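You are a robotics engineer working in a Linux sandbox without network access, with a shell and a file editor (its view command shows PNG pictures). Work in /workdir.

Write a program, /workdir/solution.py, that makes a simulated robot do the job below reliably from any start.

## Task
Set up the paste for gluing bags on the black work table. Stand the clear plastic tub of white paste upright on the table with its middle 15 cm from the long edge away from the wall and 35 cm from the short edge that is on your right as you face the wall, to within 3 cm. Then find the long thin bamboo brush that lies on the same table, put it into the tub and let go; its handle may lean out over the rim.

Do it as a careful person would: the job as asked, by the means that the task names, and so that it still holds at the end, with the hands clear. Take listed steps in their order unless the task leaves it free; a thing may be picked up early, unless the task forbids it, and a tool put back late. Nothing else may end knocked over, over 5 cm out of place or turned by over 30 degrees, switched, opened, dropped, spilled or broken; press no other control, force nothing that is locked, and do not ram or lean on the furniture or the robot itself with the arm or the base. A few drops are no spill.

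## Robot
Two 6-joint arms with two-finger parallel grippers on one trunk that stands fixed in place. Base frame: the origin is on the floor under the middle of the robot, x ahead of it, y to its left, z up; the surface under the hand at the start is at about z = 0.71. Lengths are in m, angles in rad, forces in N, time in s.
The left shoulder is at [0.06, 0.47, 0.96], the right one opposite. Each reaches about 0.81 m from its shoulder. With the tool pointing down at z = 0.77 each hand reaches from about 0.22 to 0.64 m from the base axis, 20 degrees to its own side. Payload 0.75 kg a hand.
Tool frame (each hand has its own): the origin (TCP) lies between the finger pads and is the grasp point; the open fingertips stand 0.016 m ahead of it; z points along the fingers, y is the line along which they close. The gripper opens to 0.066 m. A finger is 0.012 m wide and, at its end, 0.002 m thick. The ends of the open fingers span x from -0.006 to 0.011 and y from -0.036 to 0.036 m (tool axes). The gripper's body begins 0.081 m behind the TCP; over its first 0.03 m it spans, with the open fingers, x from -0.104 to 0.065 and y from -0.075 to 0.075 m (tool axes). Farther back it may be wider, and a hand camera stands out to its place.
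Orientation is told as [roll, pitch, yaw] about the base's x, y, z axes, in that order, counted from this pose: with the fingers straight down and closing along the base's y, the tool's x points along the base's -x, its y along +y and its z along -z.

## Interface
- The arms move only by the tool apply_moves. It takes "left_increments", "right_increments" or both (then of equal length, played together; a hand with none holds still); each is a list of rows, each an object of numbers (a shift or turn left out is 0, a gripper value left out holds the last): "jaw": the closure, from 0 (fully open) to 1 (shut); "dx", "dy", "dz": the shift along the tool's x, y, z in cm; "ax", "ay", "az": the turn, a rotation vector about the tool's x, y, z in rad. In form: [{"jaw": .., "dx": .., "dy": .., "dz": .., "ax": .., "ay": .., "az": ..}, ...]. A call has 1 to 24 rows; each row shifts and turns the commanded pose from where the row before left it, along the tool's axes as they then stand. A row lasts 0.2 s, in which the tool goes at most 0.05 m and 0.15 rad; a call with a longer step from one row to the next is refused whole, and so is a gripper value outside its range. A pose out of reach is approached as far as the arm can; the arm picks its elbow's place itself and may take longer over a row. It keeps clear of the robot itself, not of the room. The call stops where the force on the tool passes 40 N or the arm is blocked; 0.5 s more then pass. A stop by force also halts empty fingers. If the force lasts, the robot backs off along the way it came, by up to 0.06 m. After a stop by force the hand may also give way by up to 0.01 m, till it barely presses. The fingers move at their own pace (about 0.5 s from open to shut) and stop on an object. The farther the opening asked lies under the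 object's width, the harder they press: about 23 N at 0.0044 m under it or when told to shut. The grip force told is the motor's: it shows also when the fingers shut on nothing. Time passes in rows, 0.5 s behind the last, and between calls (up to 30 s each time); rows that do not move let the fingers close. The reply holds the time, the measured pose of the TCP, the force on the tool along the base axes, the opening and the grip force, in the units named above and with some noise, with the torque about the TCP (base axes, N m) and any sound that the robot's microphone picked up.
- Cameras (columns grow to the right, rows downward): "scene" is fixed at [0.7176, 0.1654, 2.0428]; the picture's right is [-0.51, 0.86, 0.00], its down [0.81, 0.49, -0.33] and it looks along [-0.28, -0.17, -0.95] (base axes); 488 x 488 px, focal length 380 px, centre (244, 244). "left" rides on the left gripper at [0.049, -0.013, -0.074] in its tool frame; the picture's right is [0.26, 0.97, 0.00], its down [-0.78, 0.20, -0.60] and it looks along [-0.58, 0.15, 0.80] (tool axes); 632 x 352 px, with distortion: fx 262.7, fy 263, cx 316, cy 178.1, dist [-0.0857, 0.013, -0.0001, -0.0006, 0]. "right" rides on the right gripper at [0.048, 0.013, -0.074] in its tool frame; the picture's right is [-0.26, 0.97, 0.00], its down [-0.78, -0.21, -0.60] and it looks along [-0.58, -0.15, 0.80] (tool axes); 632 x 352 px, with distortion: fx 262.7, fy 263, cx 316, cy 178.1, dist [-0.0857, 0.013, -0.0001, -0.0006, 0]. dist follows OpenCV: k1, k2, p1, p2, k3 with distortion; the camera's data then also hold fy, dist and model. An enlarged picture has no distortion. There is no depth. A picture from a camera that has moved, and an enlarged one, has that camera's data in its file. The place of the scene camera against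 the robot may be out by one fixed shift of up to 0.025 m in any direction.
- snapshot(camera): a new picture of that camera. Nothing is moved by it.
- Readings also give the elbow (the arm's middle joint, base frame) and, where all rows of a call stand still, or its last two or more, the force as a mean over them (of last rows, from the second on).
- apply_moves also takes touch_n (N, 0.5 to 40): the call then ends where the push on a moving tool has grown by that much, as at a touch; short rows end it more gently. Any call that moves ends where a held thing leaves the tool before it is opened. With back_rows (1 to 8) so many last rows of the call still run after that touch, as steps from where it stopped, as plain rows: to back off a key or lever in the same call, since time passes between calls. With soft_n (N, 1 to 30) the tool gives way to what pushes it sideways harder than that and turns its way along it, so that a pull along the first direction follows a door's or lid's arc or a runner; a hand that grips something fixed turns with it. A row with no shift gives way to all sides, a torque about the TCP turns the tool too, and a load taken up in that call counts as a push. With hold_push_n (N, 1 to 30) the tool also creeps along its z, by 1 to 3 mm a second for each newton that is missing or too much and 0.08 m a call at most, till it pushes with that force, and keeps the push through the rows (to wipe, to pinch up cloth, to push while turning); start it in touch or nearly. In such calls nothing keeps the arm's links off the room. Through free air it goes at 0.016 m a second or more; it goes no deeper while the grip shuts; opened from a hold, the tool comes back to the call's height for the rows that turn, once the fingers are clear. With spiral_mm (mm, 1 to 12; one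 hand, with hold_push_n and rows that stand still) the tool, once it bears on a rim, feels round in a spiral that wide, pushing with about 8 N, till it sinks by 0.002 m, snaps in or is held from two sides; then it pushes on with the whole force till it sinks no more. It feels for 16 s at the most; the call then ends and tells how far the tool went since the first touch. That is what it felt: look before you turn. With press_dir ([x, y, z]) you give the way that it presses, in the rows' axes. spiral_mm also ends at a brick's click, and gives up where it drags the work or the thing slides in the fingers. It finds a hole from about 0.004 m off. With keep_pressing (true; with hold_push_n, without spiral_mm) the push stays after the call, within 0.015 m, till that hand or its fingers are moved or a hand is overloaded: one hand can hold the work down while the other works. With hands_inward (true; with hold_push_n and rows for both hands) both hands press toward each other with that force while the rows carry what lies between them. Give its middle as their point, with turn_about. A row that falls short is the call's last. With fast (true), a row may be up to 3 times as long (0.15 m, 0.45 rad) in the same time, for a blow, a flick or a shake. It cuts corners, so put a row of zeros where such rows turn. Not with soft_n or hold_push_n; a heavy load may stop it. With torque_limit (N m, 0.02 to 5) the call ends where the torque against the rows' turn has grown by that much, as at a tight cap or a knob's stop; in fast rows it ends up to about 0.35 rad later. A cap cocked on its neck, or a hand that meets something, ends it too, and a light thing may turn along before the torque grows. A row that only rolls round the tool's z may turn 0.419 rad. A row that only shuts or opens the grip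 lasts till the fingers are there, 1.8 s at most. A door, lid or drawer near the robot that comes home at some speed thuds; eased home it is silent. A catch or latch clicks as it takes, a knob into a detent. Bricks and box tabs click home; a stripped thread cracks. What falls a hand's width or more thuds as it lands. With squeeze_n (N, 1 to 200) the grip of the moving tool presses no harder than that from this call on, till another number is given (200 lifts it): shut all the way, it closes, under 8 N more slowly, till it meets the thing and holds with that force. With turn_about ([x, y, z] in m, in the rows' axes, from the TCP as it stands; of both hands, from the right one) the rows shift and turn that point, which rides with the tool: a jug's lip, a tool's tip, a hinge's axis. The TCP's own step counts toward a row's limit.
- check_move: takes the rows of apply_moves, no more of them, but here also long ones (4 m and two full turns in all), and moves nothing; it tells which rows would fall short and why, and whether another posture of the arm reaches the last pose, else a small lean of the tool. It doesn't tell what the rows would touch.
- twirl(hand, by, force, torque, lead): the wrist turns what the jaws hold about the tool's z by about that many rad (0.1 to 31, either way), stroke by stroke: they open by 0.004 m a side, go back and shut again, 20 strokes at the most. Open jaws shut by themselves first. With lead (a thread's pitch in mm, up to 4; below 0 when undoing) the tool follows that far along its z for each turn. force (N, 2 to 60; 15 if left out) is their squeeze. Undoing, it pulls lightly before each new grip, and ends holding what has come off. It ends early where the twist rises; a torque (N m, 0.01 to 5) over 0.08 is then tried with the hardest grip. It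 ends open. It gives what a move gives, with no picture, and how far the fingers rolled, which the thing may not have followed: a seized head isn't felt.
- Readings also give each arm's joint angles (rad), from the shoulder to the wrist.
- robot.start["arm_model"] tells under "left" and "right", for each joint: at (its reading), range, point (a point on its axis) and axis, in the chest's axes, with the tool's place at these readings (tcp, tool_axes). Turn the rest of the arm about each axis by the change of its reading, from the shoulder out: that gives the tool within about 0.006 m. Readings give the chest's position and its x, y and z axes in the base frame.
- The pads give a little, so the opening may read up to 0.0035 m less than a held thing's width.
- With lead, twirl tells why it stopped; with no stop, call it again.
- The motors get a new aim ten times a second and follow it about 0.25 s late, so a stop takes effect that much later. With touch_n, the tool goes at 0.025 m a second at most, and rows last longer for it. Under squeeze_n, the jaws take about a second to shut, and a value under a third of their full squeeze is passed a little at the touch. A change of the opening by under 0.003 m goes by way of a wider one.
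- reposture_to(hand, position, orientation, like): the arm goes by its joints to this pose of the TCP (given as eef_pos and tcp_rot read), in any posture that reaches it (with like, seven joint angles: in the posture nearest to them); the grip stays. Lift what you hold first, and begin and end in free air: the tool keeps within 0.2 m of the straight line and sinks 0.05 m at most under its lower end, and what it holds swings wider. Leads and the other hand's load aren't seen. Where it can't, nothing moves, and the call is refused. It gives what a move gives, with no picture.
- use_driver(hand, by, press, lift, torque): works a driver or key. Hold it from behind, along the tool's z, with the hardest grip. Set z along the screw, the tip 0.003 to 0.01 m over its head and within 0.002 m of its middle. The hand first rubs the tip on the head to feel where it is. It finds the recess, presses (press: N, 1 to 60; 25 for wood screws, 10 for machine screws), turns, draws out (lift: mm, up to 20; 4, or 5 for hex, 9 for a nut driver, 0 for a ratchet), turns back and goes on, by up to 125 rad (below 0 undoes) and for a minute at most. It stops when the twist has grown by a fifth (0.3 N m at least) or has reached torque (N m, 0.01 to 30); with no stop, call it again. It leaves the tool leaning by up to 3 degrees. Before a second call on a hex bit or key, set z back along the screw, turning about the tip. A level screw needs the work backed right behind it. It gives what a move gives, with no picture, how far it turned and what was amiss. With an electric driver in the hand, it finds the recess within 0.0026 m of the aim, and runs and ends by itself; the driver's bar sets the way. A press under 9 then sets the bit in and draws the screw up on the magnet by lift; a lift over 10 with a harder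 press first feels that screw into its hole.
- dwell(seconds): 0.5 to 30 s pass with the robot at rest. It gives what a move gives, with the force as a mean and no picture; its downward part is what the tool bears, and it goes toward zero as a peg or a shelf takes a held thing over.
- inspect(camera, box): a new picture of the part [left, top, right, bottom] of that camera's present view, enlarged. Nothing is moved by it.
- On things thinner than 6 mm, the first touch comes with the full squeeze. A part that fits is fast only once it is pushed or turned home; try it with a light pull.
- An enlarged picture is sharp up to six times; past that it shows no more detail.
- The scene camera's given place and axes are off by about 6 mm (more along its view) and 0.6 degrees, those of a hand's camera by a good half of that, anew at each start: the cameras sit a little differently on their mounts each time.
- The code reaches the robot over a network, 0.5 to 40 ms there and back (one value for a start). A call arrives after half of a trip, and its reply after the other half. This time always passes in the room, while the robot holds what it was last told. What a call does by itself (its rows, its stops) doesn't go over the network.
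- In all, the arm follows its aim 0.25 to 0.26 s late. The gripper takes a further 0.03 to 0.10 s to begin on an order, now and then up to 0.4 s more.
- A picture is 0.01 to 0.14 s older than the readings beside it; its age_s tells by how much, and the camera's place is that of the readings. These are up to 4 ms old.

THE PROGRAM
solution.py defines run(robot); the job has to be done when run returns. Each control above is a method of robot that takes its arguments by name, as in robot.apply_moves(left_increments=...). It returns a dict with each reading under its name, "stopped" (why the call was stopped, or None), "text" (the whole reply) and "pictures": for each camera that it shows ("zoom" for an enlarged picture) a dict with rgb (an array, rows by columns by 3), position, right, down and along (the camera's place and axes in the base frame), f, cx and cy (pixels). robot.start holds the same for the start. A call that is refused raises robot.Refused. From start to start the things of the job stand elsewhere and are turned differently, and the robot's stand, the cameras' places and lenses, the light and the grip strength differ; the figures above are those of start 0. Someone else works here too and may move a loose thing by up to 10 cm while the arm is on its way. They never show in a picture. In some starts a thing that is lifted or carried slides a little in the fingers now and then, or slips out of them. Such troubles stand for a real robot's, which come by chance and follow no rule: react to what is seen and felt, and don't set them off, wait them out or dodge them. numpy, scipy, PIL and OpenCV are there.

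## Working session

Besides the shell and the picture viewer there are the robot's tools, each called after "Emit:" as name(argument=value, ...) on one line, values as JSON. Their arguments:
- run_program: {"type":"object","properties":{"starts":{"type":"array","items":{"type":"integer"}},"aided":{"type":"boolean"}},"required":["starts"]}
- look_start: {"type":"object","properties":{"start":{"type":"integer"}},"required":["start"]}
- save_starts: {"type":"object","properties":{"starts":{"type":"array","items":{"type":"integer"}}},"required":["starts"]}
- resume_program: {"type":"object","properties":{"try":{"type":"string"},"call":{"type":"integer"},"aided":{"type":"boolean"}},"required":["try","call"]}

Start 0 reads:
clock: 0.0
left_eef_pos: [0.2814, 0.0732, 1.0489]
left_tcp_rot: [0.012, 0.007, 0.0]
left_ft_force: [-0.1, 0.2, -0.1]
left_ft_torque: [-0.03, 0.03, -0.01]
left_opening: 0.066
left_grip_force: 0.1
left_joint angles: [1.063, 0.349, 0.0, 1.133, 0.0, 1.676, 1.061]
left_elbow: [0.1371, 0.332, 1.2221]
right_eef_pos: [0.3705, -0.194, 1.0064]
right_tcp_rot: [-0.009, 0.007, 0.0]
right_ft_force: [0.8, 0.1, -0.7]
right_ft_torque: [-0.05, 0.02, 0.01]
right_opening: 0.066
right_grip_force: 0.1
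right_joint angles: [0.726, 0.208, 0.0, 1.48, 0.0, 1.466, 0.726]
right_elbow: [0.1501, -0.3899, 1.241]
chest position: [-0.0001, -0.0002, 0.9601]
chest axes: [[1.0, -0.0002, 0.0], [0.0002, 1.0, 0.0], [0.0, 0.0, 1.0]]
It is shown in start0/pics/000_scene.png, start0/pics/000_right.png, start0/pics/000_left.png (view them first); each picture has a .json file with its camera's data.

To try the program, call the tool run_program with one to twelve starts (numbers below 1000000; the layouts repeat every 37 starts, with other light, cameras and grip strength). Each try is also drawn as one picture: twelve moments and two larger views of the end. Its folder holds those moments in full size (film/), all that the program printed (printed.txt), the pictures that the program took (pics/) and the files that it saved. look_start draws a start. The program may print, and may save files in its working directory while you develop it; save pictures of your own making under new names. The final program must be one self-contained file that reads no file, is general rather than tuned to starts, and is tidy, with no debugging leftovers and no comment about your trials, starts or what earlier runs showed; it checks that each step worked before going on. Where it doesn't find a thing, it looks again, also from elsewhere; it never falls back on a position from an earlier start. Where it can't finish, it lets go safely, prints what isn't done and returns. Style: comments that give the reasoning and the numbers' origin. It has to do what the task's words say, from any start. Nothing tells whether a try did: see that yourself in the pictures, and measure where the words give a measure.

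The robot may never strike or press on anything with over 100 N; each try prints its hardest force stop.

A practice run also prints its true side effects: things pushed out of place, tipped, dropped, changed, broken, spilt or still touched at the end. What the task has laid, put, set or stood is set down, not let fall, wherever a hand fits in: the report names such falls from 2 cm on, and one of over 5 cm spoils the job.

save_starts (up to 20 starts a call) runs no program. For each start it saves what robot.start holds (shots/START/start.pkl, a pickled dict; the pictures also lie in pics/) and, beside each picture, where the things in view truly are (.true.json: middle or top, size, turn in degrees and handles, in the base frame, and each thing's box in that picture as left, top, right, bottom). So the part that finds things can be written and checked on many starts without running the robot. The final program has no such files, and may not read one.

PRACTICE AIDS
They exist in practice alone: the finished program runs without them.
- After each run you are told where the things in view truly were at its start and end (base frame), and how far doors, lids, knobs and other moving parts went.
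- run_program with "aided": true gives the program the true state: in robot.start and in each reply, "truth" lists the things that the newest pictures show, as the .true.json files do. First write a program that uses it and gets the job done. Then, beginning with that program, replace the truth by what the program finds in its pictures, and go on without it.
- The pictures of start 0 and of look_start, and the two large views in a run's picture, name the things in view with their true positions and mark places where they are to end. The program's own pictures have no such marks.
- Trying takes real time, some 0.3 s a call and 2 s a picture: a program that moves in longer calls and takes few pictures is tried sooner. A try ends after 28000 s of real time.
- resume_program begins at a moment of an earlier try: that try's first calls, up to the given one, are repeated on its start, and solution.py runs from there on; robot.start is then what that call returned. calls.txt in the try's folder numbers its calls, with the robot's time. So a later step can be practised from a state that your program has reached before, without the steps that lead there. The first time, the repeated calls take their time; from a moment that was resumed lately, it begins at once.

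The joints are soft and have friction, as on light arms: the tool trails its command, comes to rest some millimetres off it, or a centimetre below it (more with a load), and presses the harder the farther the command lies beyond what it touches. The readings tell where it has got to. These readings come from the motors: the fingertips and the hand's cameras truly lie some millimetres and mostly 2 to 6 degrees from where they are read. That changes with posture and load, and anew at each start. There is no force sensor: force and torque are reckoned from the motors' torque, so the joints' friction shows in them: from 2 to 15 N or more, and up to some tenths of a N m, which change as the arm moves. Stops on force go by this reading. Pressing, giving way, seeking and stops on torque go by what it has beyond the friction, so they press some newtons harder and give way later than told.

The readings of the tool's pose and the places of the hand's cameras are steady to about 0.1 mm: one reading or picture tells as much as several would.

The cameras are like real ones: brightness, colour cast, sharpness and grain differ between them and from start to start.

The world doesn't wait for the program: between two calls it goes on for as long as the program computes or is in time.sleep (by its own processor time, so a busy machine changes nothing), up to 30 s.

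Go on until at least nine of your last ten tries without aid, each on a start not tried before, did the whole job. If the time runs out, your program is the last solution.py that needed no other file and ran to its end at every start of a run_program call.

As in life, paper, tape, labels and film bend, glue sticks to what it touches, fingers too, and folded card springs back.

```bash
cd /workdir; ls -laR . | head -50; cat start0/pics/*.json; nproc; free -g; python3 -V
```

```text
.:
total 16
drwxr-xr-x  4 agent agent 4096 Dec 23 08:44 .
drwxr-xr-x 22 root  root  4096 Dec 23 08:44 ..
drwxr-xr-x  2 agent agent 4096 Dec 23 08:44 pics
drwxr-xr-x  3 agent agent 4096 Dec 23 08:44 start0

./pics:
total 8
drwxr-xr-x 2 agent agent 4096 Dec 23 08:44 .
drwxr-xr-x 4 agent agent 4096 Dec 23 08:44 ..

./start0:
total 12
drwxr-xr-x 3 agent agent 4096 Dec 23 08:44 .
drwxr-xr-x 4 agent agent 4096 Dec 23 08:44 ..
drwxr-xr-x 2 agent agent 4096 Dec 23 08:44 pics

./start0/pics:
total 884
drwxr-xr-x 2 agent agent   4096 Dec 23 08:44 .
drwxr-xr-x 3 agent agent   4096 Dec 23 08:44 ..
-rw-r--r-- 1 agent agent    276 Jan  1  1970 000_left.json
-rw-r--r-- 1 agent agent 246280 Jan  1  1970 000_left.png
-rw-r--r-- 1 agent agent    279 Jan  1  1970 000_right.json
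-rw-r--r-- 1 agent agent 323665 Jan  1  1970 000_right.png
-rw-r--r-- 1 agent agent    198 Jan  1  1970 000_scene.json
-rw-r--r-- 1 agent agent 304468 Jan  1  1970 000_scene.png
{"position": [0.2331, 0.0591, 1.1227], "right": [-0.2556, 0.9667, 0.0144], "down": [0.7796, 0.1973, 0.5943], "along": [0.5717, 0.163, -0.8041], "f": 262.7, "cx": 316.0, "cy": 178.1, "fy": 263.0, "dist": [-0.0857, 0.013, -0.0001, -0.0006, 0], "model": "radial", "age_s": 0.043}{"position": [0.3223, -0.1801, 1.0801], "right": [0.256, 0.9666, -0.0093], "down": [0.7804, -0.2009, 0.5922], "along": [0.5705, -0.1589, -0.8058], "f": 262.7, "cx": 316.0, "cy": 178.1, "fy": 263.0, "dist": [-0.0857, 0.013, -0.0001, -0.0006, 0], "model": "radial", "age_s": 0.035}{"position": [0.7176, 0.1654, 2.0428], "right": [-0.5146, 0.8574, 0.0], "down": [0.8109, 0.4867, -0.3251], "along": [-0.2787, -0.1673, -0.9457], "f": 380.3, "cx": 244.0, "cy": 244.0, "age_s": 0.089}2
               total        used        free      shared  buff/cache   available
Mem:               3           0           3           0           0           3
Swap:              0           0           0
Python 3.13.15
```

View /workdir/start0/pics/000_scene.png

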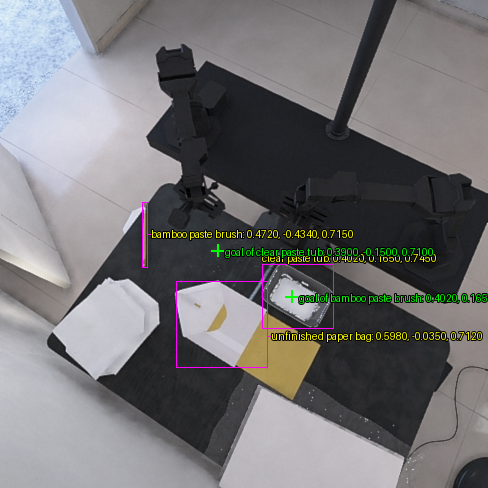

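View /workdir/start0/pics/000_right.png

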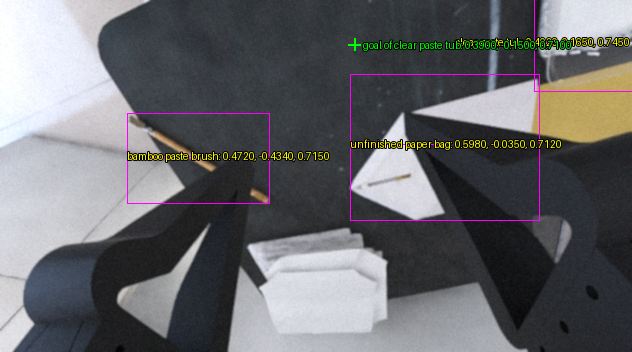

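View /workdir/start0/pics/000_left.png

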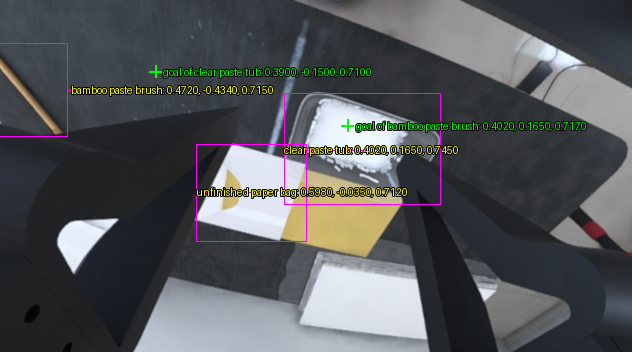

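Emit:
save_starts(starts=[0,1,2,3,4,5,6,7,8,9,10,11,12,13,14,15,16,17,18,19])

```text
shots/0: start.pkl, pics/000_scene.true.json, pics/000_right.true.json, pics/000_left.true.json
shots/1: start.pkl, pics/000_scene.true.json, pics/000_right.true.json, pics/000_left.true.json
shots/2: start.pkl, pics/000_scene.true.json, pics/000_right.true.json, pics/000_left.true.json
shots/3: start.pkl, pics/000_scene.true.json, pics/000_right.true.json, pics/000_left.true.json
shots/4: start.pkl, pics/000_scene.true.json, pics/000_right.true.json, pics/000_left.true.json
shots/5: start.pkl, pics/000_scene.true.json, pics/000_right.true.json, pics/000_left.true.json
shots/6: start.pkl, pics/000_scene.true.json, pics/000_right.true.json, pics/000_left.true.json
shots/7: start.pkl, pics/000_scene.true.json, pics/000_right.true.json, pics/000_left.true.json
shots/8: start.pkl, pics/000_scene.true.json, pics/000_right.true.json, pics/000_left.true.json
shots/9: start.pkl, pics/000_scene.true.json, pics/000_right.true.json, pics/000_left.true.json
shots/10: start.pkl, pics/000_scene.true.json, pics/000_right.true.json, pics/000_left.true.json
shots/11: start.pkl, pics/000_scene.true.json, pics/000_right.true.json, pics/000_left.true.json
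shots/12: start.pkl, pics/000_scene.true.json, pics/000_right.true.json, pics/000_left.true.json
shots/13: start.pkl, pics/000_scene.true.json, pics/000_right.true.json, pics/000_left.true.json
shots/14: start.pkl, pics/000_scene.true.json, pics/000_right.true.json, pics/000_left.true.json
shots/15: start.pkl, pics/000_scene.true.json, pics/000_right.true.json, pics/000_left.true.json
shots/16: start.pkl, pics/000_scene.true.json, pics/000_right.true.json, pics/000_left.true.json
shots/17: start.pkl, pics/000_scene.true.json, pics/000_right.true.json, pics/000_left.true.json
shots/18: start.pkl, pics/000_scene.true.json, pics/000_right.true.json, pics/000_left.true.json
shots/19: start.pkl, pics/000_scene.true.json, pics/000_right.true.json, pics/000_left.true.json
```

```bash
cd /workdir; ls shots/0 shots/0/pics; cat shots/0/pics/000_scene.true.json; echo; python3 -c "
import pickle,pprint,numpy as np
s=pickle.load(open('shots/0/start.pkl','rb'))
for k,v in s.items():
    if k=='pictures':
        for c,p in v.items(): print(c,{a:(b.shape if a=='rgb' else b) for a,b in p.items()})
    else: print(k,':',v)
"; pip list 2>/dev/null
```

```text
shots/0:
pics
start.pkl

shots/0/pics:
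000_left.json
000_left.png
000_left.true.json
000_right.json
000_right.png
000_right.true.json
000_scene.json
000_scene.png
000_scene.true.json
{"time_s": 0.0, "things": [{"name": "clear paste tub", "centre": [0.402, 0.165, 0.745], "size": [0.203, 0.138, 0.071], "yaw": -90.0, "tilt": 0, "foot_top_z": [0.71, 0.781], "box": [262, 264, 333, 328]}, {"name": "black work table", "top": [0.61, 0.1, 0.71], "size": [1.16, 0.717], "yaw": -90.0}, {"name": "bamboo paste brush", "centre": [0.472, -0.434, 0.715], "size": [0.26, 0.012, 0.011], "yaw": -145.0, "tilt": 0, "foot_top_z": [0.709, 0.721], "box": [142, 202, 147, 267]}, {"name": "unfinished paper bag", "centre": [0.598, -0.035, 0.712], "corners": [[0.703, -0.1, 0.712], [0.703, 0.1, 0.711], [0.493, 0.1, 0.711], [0.503, -0.111, 0.711]], "top_z": 0.718, "own_corners": [[0.594, -0.1, 0.716], [0.602, -0.1, 0.716], [0.703, 0.1, 0.711], [0.493, 0.1, 0.711]], "lies_open": 0.85, "box": [176, 281, 267, 367]}]}
stopped : None
text : clock: 0.0
left_eef_pos: [0.2814, 0.0732, 1.0489]
left_tcp_rot: [0.012, 0.007, 0.0]
left_ft_force: [-0.1, 0.2, -0.1]
left_ft_torque: [-0.03, 0.03, -0.01]
left_opening: 0.066
left_grip_force: 0.1
left_joint angles: [1.063, 0.349, 0.0, 1.133, 0.0, 1.676, 1.061]
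left_elbow: [0.1371, 0.332, 1.2221]
right_eef_pos: [0.3705, -0.194, 1.0064]
right_tcp_rot: [-0.009, 0.007, 0.0]
right_ft_force: [0.8, 0.1, -0.7]
right_ft_torque: [-0.05, 0.02, 0.01]
right_opening: 0.066
right_grip_force: 0.1
right_joint angles: [0.726, 0.208, 0.0, 1.48, 0.0, 1.466, 0.726]
right_elbow: [0.1501, -0.3899, 1.241]
chest position: [-0.0001, -0.0002, 0.9601]
chest axes: [[1.0, -0.0002, 0.0], [0.0002, 1.0, 0.0], [0.0, 0.0, 1.0]]
clock : 0.0
left_eef_pos : [0.2814, 0.0732, 1.0489]
left_tcp_rot : [0.012, 0.007, 0.0]
left_ft_force : [-0.1, 0.2, -0.1]
left_ft_torque : [-0.03, 0.03, -0.01]
left_opening : 0.066
left_grip_force : 0.1
left_joint angles : [1.063, 0.349, 0.0, 1.133, 0.0, 1.676, 1.061]
left_elbow : [0.1371, 0.332, 1.2221]
right_eef_pos : [0.3705, -0.194, 1.0064]
right_tcp_rot : [-0.009, 0.007, 0.0]
right_ft_force : [0.8, 0.1, -0.7]
right_ft_torque : [-0.05, 0.02, 0.01]
right_opening : 0.066
right_grip_force : 0.1
right_joint angles : [0.726, 0.208, 0.0, 1.48, 0.0, 1.466, 0.726]
right_elbow : [0.1501, -0.3899, 1.241]
chest position : [-0.0001, -0.0002, 0.9601]
chest axes : [[1.0, -0.0002, 0.0], [0.0002, 1.0, 0.0], [0.0, 0.0, 1.0]]
scene {'position': array([0.7176, 0.1654, 2.0428]), 'right': array([-0.5146,  0.8574,  0.    ]), 'down': array([ 0.8109,  0.4867, -0.3251]), 'along': array([-0.2787, -0.1673, -0.9457]), 'f': 380.3, 'cx': 244.0, 'cy': 244.0, 'age_s': 0.089, 'rgb': (488, 488, 3)}
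right {'position': array([ 0.3223, -0.1801,  1.0801]), 'right': array([ 0.256 ,  0.9666, -0.0093]), 'down': array([ 0.7804, -0.2009,  0.5922]), 'along': array([ 0.5705, -0.1589, -0.8058]), 'f': 262.7, 'cx': 316.0, 'cy': 178.1, 'fy': 263.0, 'dist': array([-0.0857,  0.013 , -0.0001, -0.0006,  0.    ]), 'model': 'radial', 'age_s': 0.035, 'rgb': (352, 632, 3)}
left {'position': array([0.2331, 0.0591, 1.1227]), 'right': array([-0.2556,  0.9667,  0.0144]), 'down': array([0.7796, 0.1973, 0.5943]), 'along': array([ 0.5717,  0.163 , -0.8041]), 'f': 262.7, 'cx': 316.0, 'cy': 178.1, 'fy': 263.0, 'dist': array([-0.0857,  0.013 , -0.0001, -0.0006,  0.    ]), 'model': 'radial', 'age_s': 0.043, 'rgb': (352, 632, 3)}
arm_model : {'left': {'at': [1.06238, 0.34819, 0.0, 1.13202, -0.00017, 1.67587, 1.06116], 'range': [[-3.05433, 3.05433], [-1.81514, 1.22173], [0.0, 0.0], [0.03491, 3.10669], [-3.05433, 3.05433], [-1.8326, 2.19911], [-3.05433, 3.05433]], 'point': [[0.06, 0.47, -0.048], [0.06, 0.47, 0.0], [0.06, 0.47, 0.0], [0.1371, 0.3317, 0.2617], [0.234, 0.1577, 0.2797], [0.2825, 0.0707, 0.2888], [0.2818, 0.072, 0.184]], 'axis': [[0.0, 0.0, -1.0], [0.8735, 0.4868, 0.0], [0.0, 0.0, 0.0], [0.8735, 0.4868, 0.0], [-0.4848, 0.87, -0.0903], [0.8735, 0.4868, 0.0002], [0.0069, -0.0129, 0.9999]], 'slides': [False, False, False, False, False, False, False], 'tcp': [0.2812, 0.0733, 0.089], 'tool_axes': [[-1.0, 0.0003, 0.0061], [0.0004, 0.9999, 0.0129], [-0.0061, 0.0129, -0.9999]]}, 'right': {'at': [0.72693, 0.20717, 0.0, 1.48056, -0.00017, 1.46555, 0.72606], 'range': [[-3.05433, 3.05433], [-1.81514, 1.22173], [0.0, 0.0], [0.03491, 3.10669], [-3.05433, 3.05433], [-1.8326, 2.19911], [-3.05433, 3.05433]], 'point': [[0.06, -0.47, -0.0481], [0.06, -0.47, 0.0], [0.06, -0.47, 0.0], [0.1496, -0.3903, 0.2813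], [0.2981, -0.2583, 0.258], [0.3723, -0.1923, 0.2463], [0.3714, -0.1931, 0.1416]], 'axis': [[0.0, 0.0, 1.0], [-0.6645, 0.7473, 0.0], [0.0, 0.0, 0.0], [-0.6645, 0.7473, 0.0], [0.7422, 0.66, -0.1167], [-0.6645, 0.7473, -0.0002], [-0.0085, -0.0079, -0.9999]], 'slides': [False, False, False, False, False, False, False], 'tcp': [0.3707, -0.1939, 0.0466], 'tool_axes': [[-1.0, -0.0001, 0.0077], [-0.0001, 1.0, -0.0079], [-0.0077, -0.0079, -0.9999]]}}
```

```bash
cd /workdir; mkdir -p dev; cat > dev/mont.py <<'E'
import sys,cv2,numpy as np
def mont(files,out,cols,scale=1):
    ims=[cv2.imread(f) for f in files]
    ims=[cv2.resize(i,None,fx=scale,fy=scale,interpolation=cv2.INTER_AREA if scale<1 else cv2.INTER_CUBIC) for i in ims]
    h=max(i.shape[0] for i in ims);w=max(i.shape[1] for i in ims)
    rows=(len(ims)+cols-1)//cols
    M=np.zeros((rows*h,cols*w,3),np.uint8)
    for k,(i,f) in enumerate(zip(ims,files)):
        M[k//cols*h:k//cols*h+i.shape[0],k%cols*w:k%cols*w+i.shape[1]]=i
        cv2.putText(M,f[-34:],(k%cols*w+3,k//cols*h+14),0,0.45,(0,0,255),1)
    cv2.imwrite(out,M)
if __name__=='__main__':
    mont(sys.argv[4:],sys.argv[1],int(sys.argv[2]),float(sys.argv[3]))
E
python3 dev/mont.py dev/m1.png 4 1 $(for i in $(seq 0 11); do echo shots/$i/pics/000_scene.png; done)
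python3 dev/mont.py dev/m2.png 4 1 $(for i in $(seq 12 19); do echo shots/$i/pics/000_scene.png; done)
```

```text
(no output)
```

View /workdir/dev/m1.png

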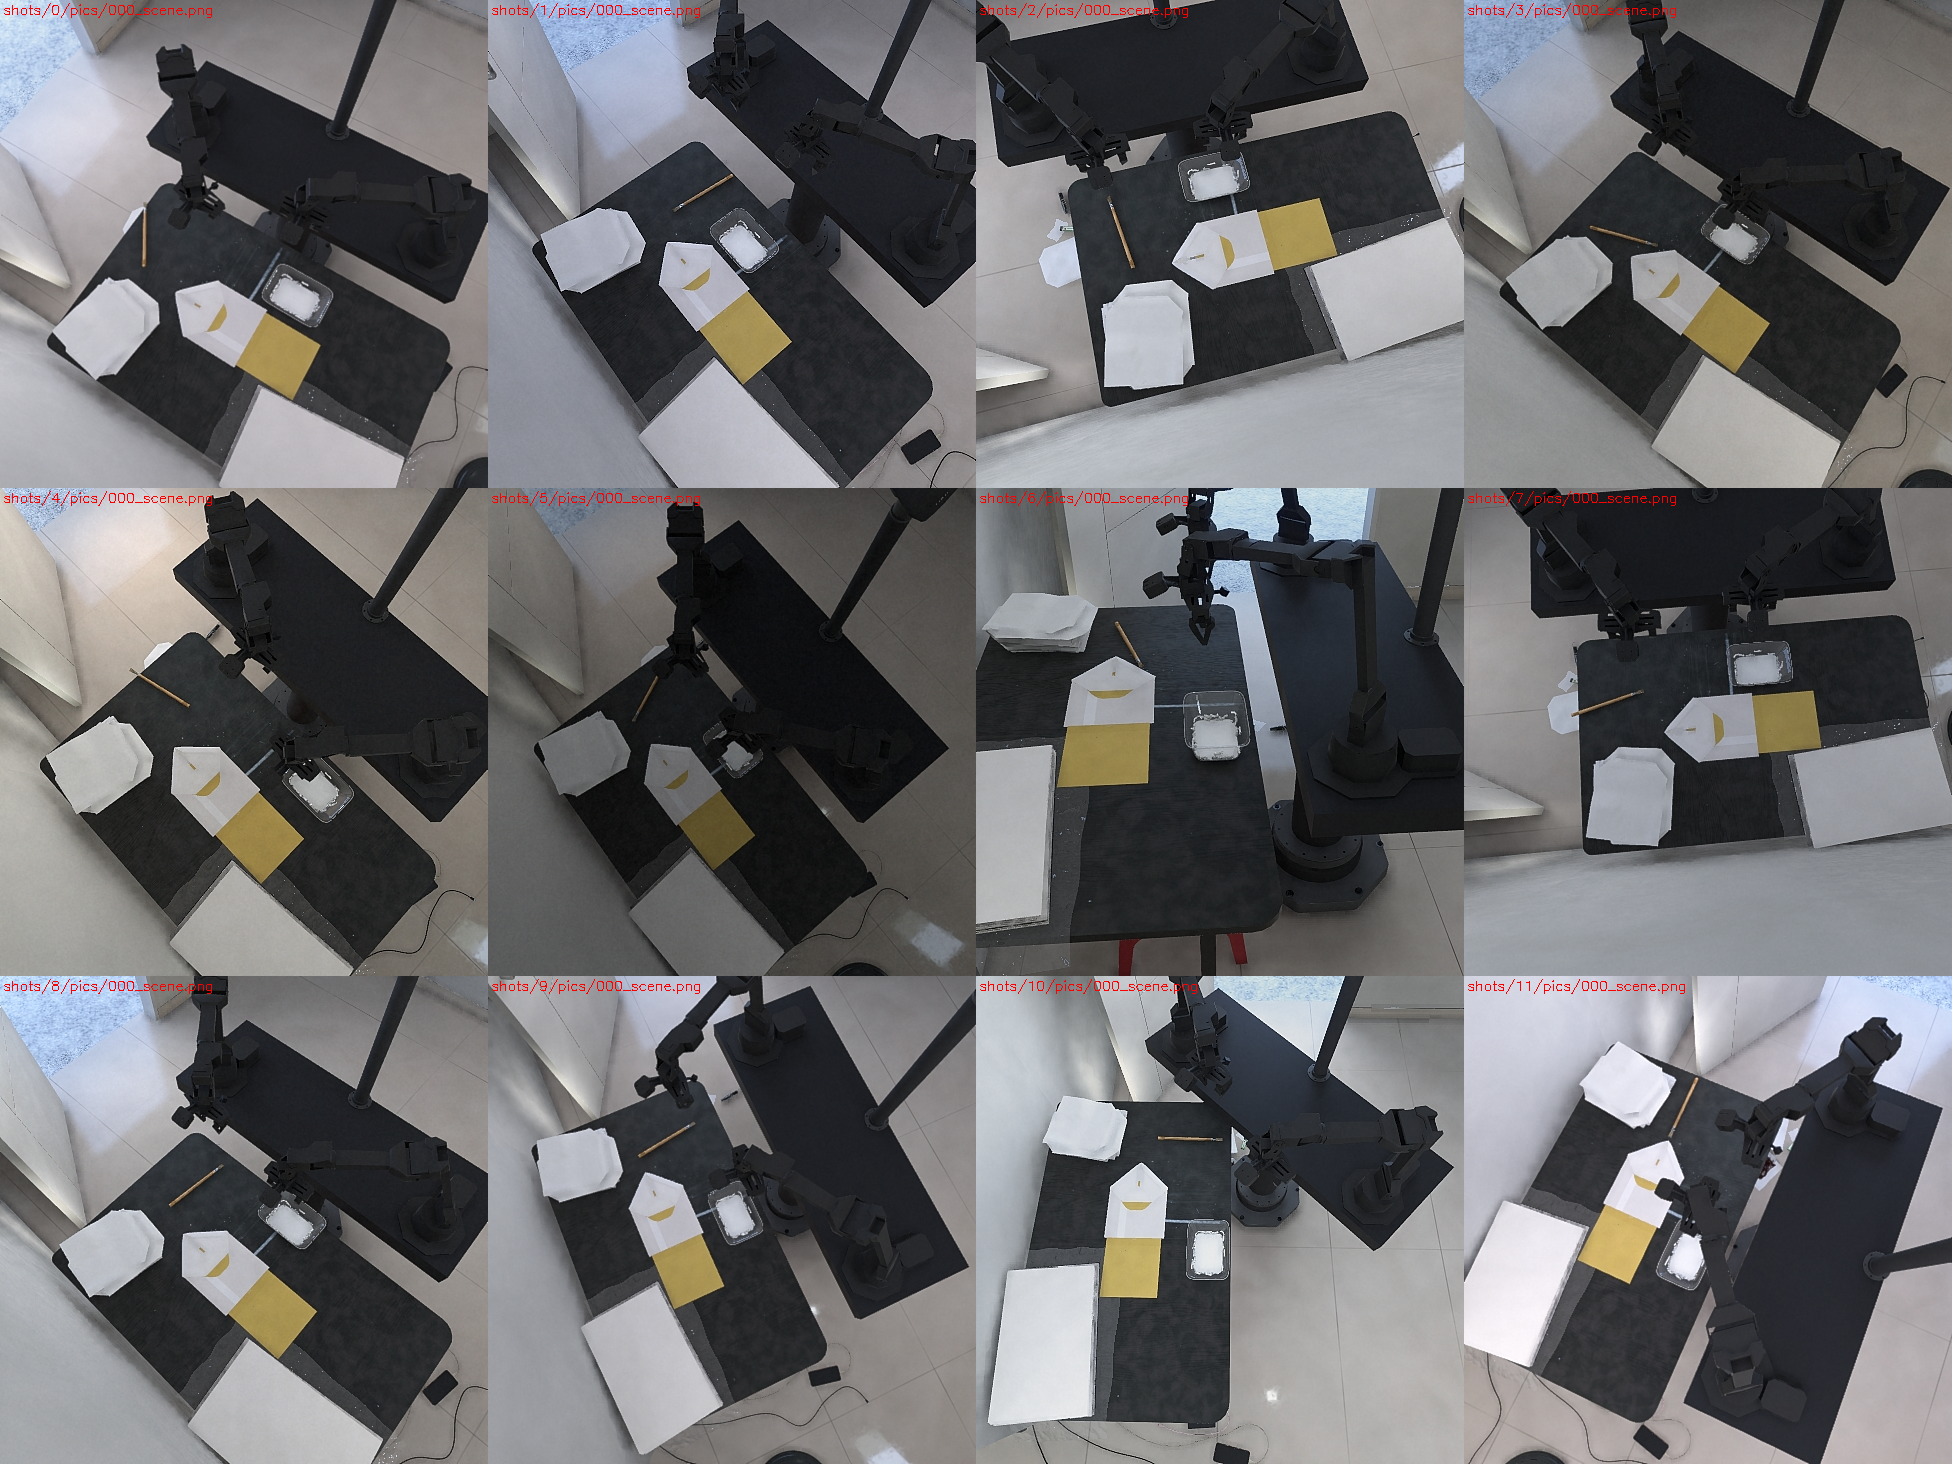

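Emit:
save_starts(starts=[20,21,22,23,24,25,26,27,28,29,30,31,32,33,34,35,36,37,38,39])

```text
shots/20: start.pkl, pics/000_scene.true.json, pics/000_right.true.json, pics/000_left.true.json
shots/21: start.pkl, pics/000_scene.true.json, pics/000_right.true.json, pics/000_left.true.json
shots/22: start.pkl, pics/000_scene.true.json, pics/000_right.true.json, pics/000_left.true.json
shots/23: start.pkl, pics/000_scene.true.json, pics/000_right.true.json, pics/000_left.true.json
shots/24: start.pkl, pics/000_scene.true.json, pics/000_right.true.json, pics/000_left.true.json
shots/25: start.pkl, pics/000_scene.true.json, pics/000_right.true.json, pics/000_left.true.json
shots/26: start.pkl, pics/000_scene.true.json, pics/000_right.true.json, pics/000_left.true.json
shots/27: start.pkl, pics/000_scene.true.json, pics/000_right.true.json, pics/000_left.true.json
shots/28: start.pkl, pics/000_scene.true.json, pics/000_right.true.json, pics/000_left.true.json
shots/29: start.pkl, pics/000_scene.true.json, pics/000_right.true.json, pics/000_left.true.json
shots/30: start.pkl, pics/000_scene.true.json, pics/000_right.true.json, pics/000_left.true.json
shots/31: start.pkl, pics/000_scene.true.json, pics/000_right.true.json, pics/000_left.true.json
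shots/32: start.pkl, pics/000_scene.true.json, pics/000_right.true.json, pics/000_left.true.json
shots/33: start.pkl, pics/000_scene.true.json, pics/000_right.true.json, pics/000_left.true.json
shots/34: start.pkl, pics/000_scene.true.json, pics/000_right.true.json, pics/000_left.true.json
shots/35: start.pkl, pics/000_scene.true.json, pics/000_right.true.json, pics/000_left.true.json
shots/36: start.pkl, pics/000_scene.true.json, pics/000_right.true.json, pics/000_left.true.json
shots/37: start.pkl, pics/000_scene.true.json, pics/000_right.true.json, pics/000_left.true.json
shots/38: start.pkl, pics/000_scene.true.json, pics/000_right.true.json, pics/000_left.true.json
shots/39: start.pkl, pics/000_scene.true.json, pics/000_right.true.json, pics/000_left.true.json
```

```bash
cd /workdir; cat > dev/tab.py <<'E'
import json,pickle,numpy as np,sys
for i in range(40):
    T={}
    for c in('left','right','scene'):
        for t in json.load(open(f'shots/{i}/pics/000_{c}.true.json'))['things']: T[t['name']]=t
    s=pickle.load(open(f'shots/{i}/start.pkl','rb'))
    tb=T['black work table'];tub=T['clear paste tub'];br=T.get('bamboo paste brush')
    print(i,'tab',tb['top'],tb['size'],tb['yaw'],'tub',tub['centre'],tub['size'],tub['yaw'],'br',br and (br['centre'],br['size'],br['yaw']), [k for k in T if k not in('black work table','clear paste tub','bamboo paste brush','unfinished paper bag')])
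for i in range(40):
    s=pickle.load(open(f'shots/{i}/start.pkl','rb'))
    p=s['pictures']['scene']
    print(i,s['left_eef_pos'],s['right_eef_pos'],s['chest position'],p['position'],p['f'],p['rgb'].shape,s['pictures']['left']['f'],s['pictures']['left']['rgb'].shape,s['arm_model']['left']['point'][1])
E
python3 dev/tab.py
python3 dev/mont.py dev/m1.png 4 1 $(for i in $(seq 12 23); do echo shots/$i/pics/000_scene.png; done)
python3 dev/mont.py dev/m2.png 4 1 $(for i in $(seq 24 39); do echo shots/$i/pics/000_scene.png; done)
```

```text
0 tab [0.61, 0.1, 0.71] [1.16, 0.717] -90.0 tub [0.402, 0.165, 0.745] [0.203, 0.138, 0.071] -90.0 br ([0.472, -0.434, 0.715], [0.26, 0.012, 0.011], -145.0) []
1 tab [0.66, 0.2, 0.71] [1.16, 0.717] -90.0 tub [0.457, 0.073, 0.745] [0.203, 0.138, 0.071] -90.0 br ([0.431, -0.185, 0.715], [0.26, 0.012, 0.011], -5.0) []
2 tab [0.61, 0.15, 0.71] [1.16, 0.717] -90.0 tub [0.364, 0.035, 0.745] [0.203, 0.138, 0.071] -90.0 br ([0.456, -0.3, 0.715], [0.26, 0.012, 0.011], -172.0) ['yellow card former']
3 tab [0.61, 0.15, 0.71] [1.16, 0.717] -90.0 tub [0.327, 0.095, 0.745] [0.203, 0.138, 0.071] -90.0 br ([0.556, -0.231, 0.715], [0.26, 0.012, 0.011], 111.0) ['yellow card former']
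4 tab [0.61, 0.15, 0.71] [1.16, 0.717] -90.0 tub [0.352, 0.271, 0.745] [0.203, 0.138, 0.071] -90.0 br ([0.49, -0.359, 0.715], [0.26, 0.012, 0.011], -77.0) ['yellow card former']
5 tab [0.61, 0.2, 0.71] [1.16, 0.717] -90.0 tub [0.357, 0.107, 0.745] [0.203, 0.138, 0.071] -90.0 br ([0.482, -0.285, 0.715], [0.26, 0.012, 0.011], 25.0) ['yellow card former']
6 tab [0.609, 0.15, 0.71] [1.16, 0.717] -90.0 tub [0.338, 0.23, 0.745] [0.203, 0.138, 0.071] -90.0 br ([0.564, -0.216, 0.715], [0.26, 0.012, 0.011], 109.0) ['yellow card former']
7 tab [0.609, 0.1, 0.71] [1.16, 0.717] -90.0 tub [0.406, 0.128, 0.745] [0.203, 0.138, 0.071] -90.0 br ([0.479, -0.396, 0.715], [0.26, 0.012, 0.011], 105.0) ['yellow card former']
8 tab [0.61, 0.15, 0.71] [1.16, 0.717] -90.0 tub [0.318, 0.103, 0.745] [0.203, 0.138, 0.071] -90.0 br ([0.425, -0.262, 0.715], [0.26, 0.012, 0.011], 174.0) ['yellow card former']
9 tab [0.66, 0.1, 0.71] [1.16, 0.717] -90.0 tub [0.401, 0.092, 0.745] [0.203, 0.138, 0.071] -90.0 br ([0.518, -0.3, 0.715], [0.26, 0.012, 0.011], -171.0) ['yellow card former']
10 tab [0.749, -0.042, 0.71] [1.16, 0.717] -135.0 tub [0.583, 0.2, 0.745] [0.203, 0.138, 0.071] -135.0 br ([0.311, -0.195, 0.715], [0.26, 0.012, 0.011], 134.0) []
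11 tab [0.61, 0.15, 0.71] [1.16, 0.717] -90.0 tub [0.352, 0.197, 0.745] [0.203, 0.138, 0.071] -90.0 br ([0.603, -0.303, 0.715], [0.26, 0.012, 0.011], 91.0) ['yellow card former']
12 tab [0.61, 0.15, 0.71] [1.16, 0.717] -90.0 tub [0.351, 0.116, 0.745] [0.203, 0.138, 0.071] -90.0 br ([0.504, -0.307, 0.715], [0.26, 0.012, 0.011], -179.0) []
13 tab [0.609, 0.15, 0.71] [1.16, 0.717] -90.0 tub [0.351, 0.258, 0.745] [0.203, 0.138, 0.071] -90.0 br ([0.538, -0.396, 0.715], [0.26, 0.012, 0.011], -23.0) ['yellow card former']
14 tab [0.61, 0.15, 0.71] [1.16, 0.717] -90.0 tub [0.387, 0.078, 0.745] [0.203, 0.138, 0.071] -90.0 br ([0.488, -0.401, 0.715], [0.26, 0.012, 0.011], 24.0) []
15 tab [0.66, 0.15, 0.71] [1.16, 0.717] -90.0 tub [0.468, 0.025, 0.745] [0.203, 0.138, 0.071] -90.0 br ([0.551, -0.363, 0.715], [0.26, 0.012, 0.011], -180.0) ['yellow card former']
16 tab [0.66, 0.15, 0.71] [1.16, 0.717] -90.0 tub [0.385, 0.263, 0.745] [0.203, 0.138, 0.071] -90.0 br ([0.443, -0.353, 0.715], [0.26, 0.012, 0.011], -175.0) []
17 tab [0.609, 0.15, 0.71] [1.16, 0.717] -90.0 tub [0.376, 0.117, 0.745] [0.203, 0.138, 0.071] -90.0 br ([0.574, -0.266, 0.715], [0.26, 0.012, 0.011], 113.0) ['yellow card former']
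18 tab [0.61, 0.15, 0.71] [1.16, 0.717] -90.0 tub [0.303, 0.118, 0.745] [0.203, 0.138, 0.071] -90.0 br ([0.564, -0.298, 0.715], [0.26, 0.012, 0.011], -76.0) ['yellow card former']
19 tab [0.66, 0.15, 0.71] [1.16, 0.717] -90.0 tub [0.387, 0.194, 0.745] [0.203, 0.138, 0.071] -90.0 br ([0.509, -0.402, 0.715], [0.26, 0.012, 0.011], -176.0) ['yellow card former']
20 tab [0.609, 0.1, 0.71] [1.16, 0.717] -90.0 tub [0.361, 0.039, 0.745] [0.203, 0.138, 0.071] -90.0 br ([0.391, -0.414, 0.715], [0.26, 0.012, 0.011], -32.0) ['yellow card former']
21 tab [0.66, 0.1, 0.71] [1.16, 0.717] -90.0 tub [0.347, 0.18, 0.745] [0.203, 0.138, 0.071] -90.0 br ([0.521, -0.414, 0.715], [0.26, 0.012, 0.011], 23.0) ['yellow card former']
22 tab [0.61, 0.15, 0.71] [1.16, 0.717] -90.0 tub [0.392, 0.04, 0.745] [0.203, 0.138, 0.071] -90.0 br ([0.488, -0.397, 0.715], [0.26, 0.012, 0.011], -150.0) ['yellow card former', 'paper bag']
23 tab [0.61, 0.1, 0.71] [1.16, 0.717] -90.0 tub [0.383, 0.213, 0.745] [0.203, 0.138, 0.071] -90.0 br ([0.503, -0.356, 0.715], [0.26, 0.012, 0.011], 138.0) ['yellow card former']
24 tab [0.61, 0.15, 0.71] [1.16, 0.717] -90.0 tub [0.31, 0.153, 0.745] [0.203, 0.138, 0.071] -90.0 br ([0.571, -0.279, 0.715], [0.26, 0.012, 0.011], -92.0) []
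25 tab [0.61, 0.15, 0.71] [1.16, 0.717] -90.0 tub [0.357, 0.037, 0.745] [0.203, 0.138, 0.071] -90.0 br ([0.538, -0.263, 0.715], [0.26, 0.012, 0.011], 83.0) ['yellow card former']
26 tab [0.61, 0.15, 0.71] [1.16, 0.717] -90.0 tub [0.358, 0.095, 0.745] [0.203, 0.138, 0.071] -90.0 br ([0.592, -0.257, 0.716], [0.26, 0.012, 0.011], 94.0) []
27 tab [0.609, 0.2, 0.71] [1.16, 0.717] -90.0 tub [0.349, 0.213, 0.745] [0.203, 0.138, 0.071] -90.0 br ([0.529, -0.194, 0.715], [0.26, 0.012, 0.011], -171.0) ['yellow card former']
28 tab [0.61, 0.15, 0.71] [1.16, 0.717] -90.0 tub [0.381, 0.241, 0.745] [0.203, 0.138, 0.071] -90.0 br ([0.43, -0.358, 0.715], [0.26, 0.012, 0.011], 161.0) ['yellow card former']
29 tab [0.61, 0.15, 0.71] [1.16, 0.717] -90.0 tub [0.406, 0.283, 0.745] [0.203, 0.138, 0.071] -90.0 br ([0.419, -0.301, 0.715], [0.26, 0.012, 0.011], -170.0) ['yellow card former']
30 tab [0.66, 0.1, 0.71] [1.16, 0.717] -90.0 tub [0.382, 0.055, 0.745] [0.203, 0.138, 0.071] -90.0 br ([0.595, -0.323, 0.715], [0.26, 0.012, 0.011], 91.0) ['yellow card former']
31 tab [0.61, 0.15, 0.71] [1.16, 0.717] -90.0 tub [0.396, 0.022, 0.745] [0.203, 0.138, 0.071] -90.0 br ([0.48, -0.34, 0.715], [0.26, 0.012, 0.011], 10.0) ['yellow card former', 'paper bag']
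32 tab [0.66, 0.1, 0.71] [1.16, 0.717] -90.0 tub [0.428, 0.224, 0.745] [0.203, 0.138, 0.071] -90.0 br ([0.503, -0.408, 0.715], [0.26, 0.012, 0.011], 54.0) []
33 tab [0.61, 0.2, 0.71] [1.16, 0.717] -90.0 tub [0.405, 0.091, 0.745] [0.203, 0.138, 0.071] -90.0 br ([0.553, -0.307, 0.715], [0.26, 0.012, 0.011], 82.0) ['yellow card former']
34 tab [0.61, 0.15, 0.71] [1.16, 0.717] -90.0 tub [0.31, 0.228, 0.745] [0.203, 0.138, 0.071] -90.0 br ([0.416, -0.28, 0.715], [0.26, 0.012, 0.011], 3.0) ['yellow card former', 'paper bag']
35 tab [0.61, 0.1, 0.71] [1.16, 0.717] -90.0 tub [0.358, 0.087, 0.745] [0.203, 0.138, 0.071] -90.0 br ([0.485, -0.362, 0.715], [0.26, 0.012, 0.011], 13.0) ['paper bag', 'yellow card former']
36 tab [0.61, 0.1, 0.71] [1.16, 0.717] -90.0 tub [0.392, 0.026, 0.745] [0.203, 0.138, 0.071] -90.0 br ([0.453, -0.325, 0.715], [0.26, 0.012, 0.011], -178.0) ['paper bag']
37 tab [0.609, 0.1, 0.71] [1.16, 0.717] -90.0 tub [0.402, 0.165, 0.745] [0.203, 0.138, 0.071] -90.0 br ([0.472, -0.434, 0.715], [0.26, 0.012, 0.011], -145.0) ['yellow card former', 'paper bag']
38 tab [0.66, 0.2, 0.71] [1.16, 0.717] -90.0 tub [0.457, 0.073, 0.745] [0.203, 0.138, 0.071] -90.0 br ([0.431, -0.185, 0.715], [0.26, 0.012, 0.011], -5.0) []
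39 tab [0.61, 0.15, 0.71] [1.16, 0.717] -90.0 tub [0.364, 0.035, 0.745] [0.203, 0.138, 0.071] -90.0 br ([0.456, -0.3, 0.715], [0.26, 0.012, 0.011], -172.0) ['yellow card former', 'paper bag']
0 [0.2814, 0.0732, 1.0489] [0.3705, -0.194, 1.0064] [-0.0001, -0.0002, 0.9601] [0.7176 0.1654 2.0428] 380.3 (488, 488, 3) 262.7 (352, 632, 3) [0.06, 0.47, 0.0]
1 [0.2712, 0.1031, 1.0688] [0.3047, -0.1807, 1.0937] [0.0001, -0.0002, 0.9601] [0.8311 0.4758 2.0177] 411.2 (488, 488, 3) 262.7 (352, 632, 3) [0.06, 0.47, 0.0]
2 [0.3476, 0.0643, 0.9657] [0.3779, -0.252, 1.0216] [-0.0, 0.0, 0.9599] [ 0.886  -0.0713  2.0034] 411.8 (488, 488, 3) 262.7 (352, 632, 3) [0.06, 0.47, 0.0]
3 [0.3391, 0.1029, 0.9991] [0.3196, -0.1525, 1.0672] [-0.0, -0.0001, 0.9601] [0.7808 0.2925 2.0511] 391.0 (488, 488, 3) 262.7 (352, 632, 3) [0.06, 0.47, 0.0]
4 [0.3876, 0.1569, 0.9662] [0.2774, -0.0853, 1.0777] [0.0, -0.0001, 0.96] [0.6082 0.1799 2.0558] 394.8 (488, 488, 3) 262.7 (352, 632, 3) [0.06, 0.47, 0.0]
5 [0.3344, 0.1173, 1.0243] [0.3196, -0.1526, 1.0303] [0.0, 0.0, 0.9599] [0.4684 0.2572 2.0769] 349.4 (488, 488, 3) 262.7 (352, 632, 3) [0.06, 0.47, 0.0]
6 [0.3671, 0.1997, 0.9959] [0.342, -0.0915, 1.0025] [-0.0, -0.0001, 0.9599] [0.3996 1.4311 1.7271] 670.4 (488, 488, 3) 262.7 (352, 632, 3) [0.06, 0.47, 0.0]
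7 [0.346, 0.0754, 1.0331] [0.3979, -0.2359, 1.0427] [-0.0001, -0.0001, 0.96] [ 0.8496 -0.104   1.9996] 382.0 (488, 488, 3) 262.7 (352, 632, 3) [0.06, 0.47, 0.0]
8 [0.3449, 0.0781, 0.9662] [0.3513, -0.2273, 1.0403] [-0.0002, -0.0001, 0.9599] [0.8149 0.3654 2.0328] 395.5 (488, 488, 3) 262.7 (352, 632, 3) [0.06, 0.47, 0.0]
9 [0.3489, 0.0609, 1.0242] [0.427, -0.2682, 1.0265] [-0.0002, -0.0001, 0.96] [0.5085 0.3041 2.0608] 359.5 (488, 488, 3) 262.7 (352, 632, 3) [0.06, 0.47, 0.0]
10 [0.3566, 0.2184, 1.065] [0.2737, -0.0955, 1.0681] [0.0, -0.0, 0.9601] [0.7377 0.4365 1.9702] 353.5 (488, 488, 3) 262.7 (352, 632, 3) [0.06, 0.47, 0.0]
11 [0.3358, 0.1133, 1.0358] [0.272, -0.1019, 1.0599] [-0.0, -0.0001, 0.9598] [0.2303 0.3221 2.0267] 381.8 (488, 488, 3) 262.7 (352, 632, 3) [0.06, 0.47, 0.0]
12 [0.268, 0.1112, 1.0771] [0.3094, -0.1723, 1.0804] [-0.0, 0.0001, 0.96] [ 0.5928 -0.258   2.0073] 373.1 (488, 488, 3) 262.7 (352, 632, 3) [0.06, 0.47, 0.0]
13 [0.419, 0.216, 0.9876] [0.2662, -0.1153, 1.0779] [-0.0001, 0.0, 0.96] [0.6355 0.4495 2.0256] 461.2 (488, 488, 3) 262.7 (352, 632, 3) [0.06, 0.47, 0.0]
14 [0.2817, 0.0686, 1.0503] [0.3411, -0.2425, 1.0691] [0.0001, 0.0001, 0.9598] [ 0.7054 -0.2277  1.9907] 375.0 (488, 488, 3) 262.7 (352, 632, 3) [0.06, 0.47, 0.0]
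15 [0.3518, 0.0384, 0.9652] [0.3917, -0.3307, 1.0196] [0.0001, -0.0001, 0.9598] [0.5827 0.5291 2.0055] 417.4 (488, 488, 3) 262.7 (352, 632, 3) [0.06, 0.47, 0.0]
16 [0.3203, 0.1517, 1.0568] [0.3397, -0.0985, 1.0105] [0.0001, 0.0001, 0.96] [0.6484 0.6211 1.9851] 455.1 (488, 488, 3) 262.7 (352, 632, 3) [0.06, 0.47, 0.0]
17 [0.3443, 0.0821, 0.9655] [0.3259, -0.1375, 0.9959] [0.0002, -0.0, 0.9602] [0.8216 0.4203 2.0087] 402.3 (488, 488, 3) 262.7 (352, 632, 3) [0.06, 0.47, 0.0]
18 [0.3318, 0.1246, 1.0217] [0.3689, -0.1971, 1.0141] [-0.0002, 0.0001, 0.9599] [0.6532 0.0227 2.08  ] 376.6 (488, 488, 3) 262.7 (352, 632, 3) [0.06, 0.47, 0.0]
19 [0.3356, 0.1142, 1.0292] [0.3118, -0.1689, 1.0805] [-0.0001, -0.0001, 0.9601] [0.8833 0.2851 2.0373] 384.2 (488, 488, 3) 262.7 (352, 632, 3) [0.06, 0.47, 0.0]
20 [0.3532, 0.0198, 0.9647] [0.367, -0.3262, 1.0954] [-0.0, 0.0, 0.9601] [0.693  0.4399 2.0107] 481.8 (488, 488, 3) 262.7 (352, 632, 3) [0.06, 0.47, 0.0]
21 [0.34, 0.0998, 1.0331] [0.3115, -0.1685, 1.0973] [0.0, -0.0, 0.9599] [0.8969 0.371  2.015 ] 397.8 (488, 488, 3) 262.7 (352, 632, 3) [0.06, 0.47, 0.0]
22 [0.3486, 0.0612, 0.965] [0.4262, -0.3606, 1.0502] [0.0002, 0.0001, 0.9603] [0.6499 0.0101 2.0448] 474.9 (488, 488, 3) 262.7 (352, 632, 3) [0.06, 0.47, 0.0]
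23 [0.3218, 0.1468, 1.0451] [0.3092, -0.1735, 1.0739] [-0.0, 0.0002, 0.9599] [0.6334 0.1712 2.0674] 411.7 (488, 488, 3) 262.7 (352, 632, 3) [0.06, 0.47, 0.0]
24 [0.2779, 0.0824, 1.0791] [0.3277, -0.1344, 1.0517] [0.0001, 0.0002, 0.9601] [0.7891 0.2627 2.0558] 388.7 (488, 488, 3) 262.7 (352, 632, 3) [0.06, 0.47, 0.0]
25 [0.3502, 0.0506, 0.9656] [0.35, -0.2291, 1.0621] [-0.0001, -0.0001, 0.9598] [0.7627 0.2902 2.0491] 391.8 (488, 488, 3) 262.7 (352, 632, 3) [0.06, 0.47, 0.0]
26 [0.2701, 0.1045, 1.0828] [0.3747, -0.1851, 1.0219] [0.0002, 0.0, 0.9599] [ 0.6743 -0.0899  2.0469] 362.7 (488, 488, 3) 262.7 (352, 632, 3) [0.06, 0.47, 0.0]
27 [0.374, 0.1879, 1.0084] [0.337, -0.1075, 1.0184] [-0.0001, 0.0001, 0.9599] [0.5223 0.5805 2.018 ] 415.4 (488, 488, 3) 262.7 (352, 632, 3) [0.06, 0.47, 0.0]
28 [0.3936, 0.2153, 0.9964] [0.3223, -0.148, 1.0671] [-0.0001, 0.0, 0.96] [0.2508 0.4506 1.9939] 348.5 (488, 488, 3) 262.7 (352, 632, 3) [0.06, 0.47, 0.0]
29 [0.3594, 0.2149, 0.9986] [0.3289, -0.1317, 1.0597] [-0.0, 0.0002, 0.96] [0.6172 0.2987 2.0588] 479.9 (488, 488, 3) 262.7 (352, 632, 3) [0.06, 0.47, 0.0]
30 [0.35, 0.0504, 0.9651] [0.3583, -0.2157, 1.0632] [0.0001, 0.0002, 0.9599] [0.6655 0.3281 2.0603] 461.5 (488, 488, 3) 262.7 (352, 632, 3) [0.06, 0.47, 0.0]
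31 [0.3532, 0.0244, 0.965] [0.3852, -0.275, 1.0098] [-0.0, 0.0001, 0.96] [0.7953 0.2151 2.0426] 390.8 (488, 488, 3) 262.7 (352, 632, 3) [0.06, 0.47, 0.0]
32 [0.2755, 0.0918, 1.0648] [0.2628, -0.1224, 1.0877] [0.0, -0.0001, 0.9599] [0.9106 0.3829 1.9744] 387.0 (488, 488, 3) 262.7 (352, 632, 3) [0.06, 0.47, 0.0]
33 [0.3299, 0.128, 1.0031] [0.3198, -0.1515, 1.0446] [0.0001, 0.0001, 0.96] [ 0.3372 -0.1979  1.9649] 378.6 (488, 488, 3) 262.7 (352, 632, 3) [0.06, 0.47, 0.0]
34 [0.3971, 0.2188, 0.9936] [0.3792, -0.1765, 0.9907] [-0.0001, 0.0, 0.9599] [0.5213 0.048  2.089 ] 415.7 (488, 488, 3) 262.7 (352, 632, 3) [0.06, 0.47, 0.0]
35 [0.3434, 0.0866, 1.0251] [0.4272, -0.2853, 1.0016] [0.0, -0.0001, 0.9601] [0.5072 0.2326 2.0705] 444.9 (488, 488, 3) 262.7 (352, 632, 3) [0.06, 0.47, 0.0]
36 [0.2881, 0.0303, 1.039] [0.4526, -0.3335, 1.0136] [-0.0001, -0.0001, 0.9601] [0.8284 0.308  2.0175] 389.9 (488, 488, 3) 262.7 (352, 632, 3) [0.06, 0.47, 0.0]
37 [0.3475, 0.0683, 0.9873] [0.4561, -0.2999, 1.0113] [-0.0001, -0.0001, 0.9599] [0.2673 0.2548 2.0072] 367.3 (488, 488, 3) 262.7 (352, 632, 3) [0.06, 0.47, 0.0]
38 [0.3358, 0.1129, 1.0375] [0.374, -0.1871, 1.022] [-0.0, 0.0, 0.9599] [ 0.8579 -0.0921  2.0082] 355.3 (488, 488, 3) 262.7 (352, 632, 3) [0.06, 0.47, 0.0]
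39 [0.3472, 0.0661, 0.9657] [0.4309, -0.2875, 0.9936] [0.0002, -0.0002, 0.9601] [0.6729 0.3705 2.0485] 468.4 (488, 488, 3) 262.7 (352, 632, 3) [0.06, 0.47, 0.0]
```

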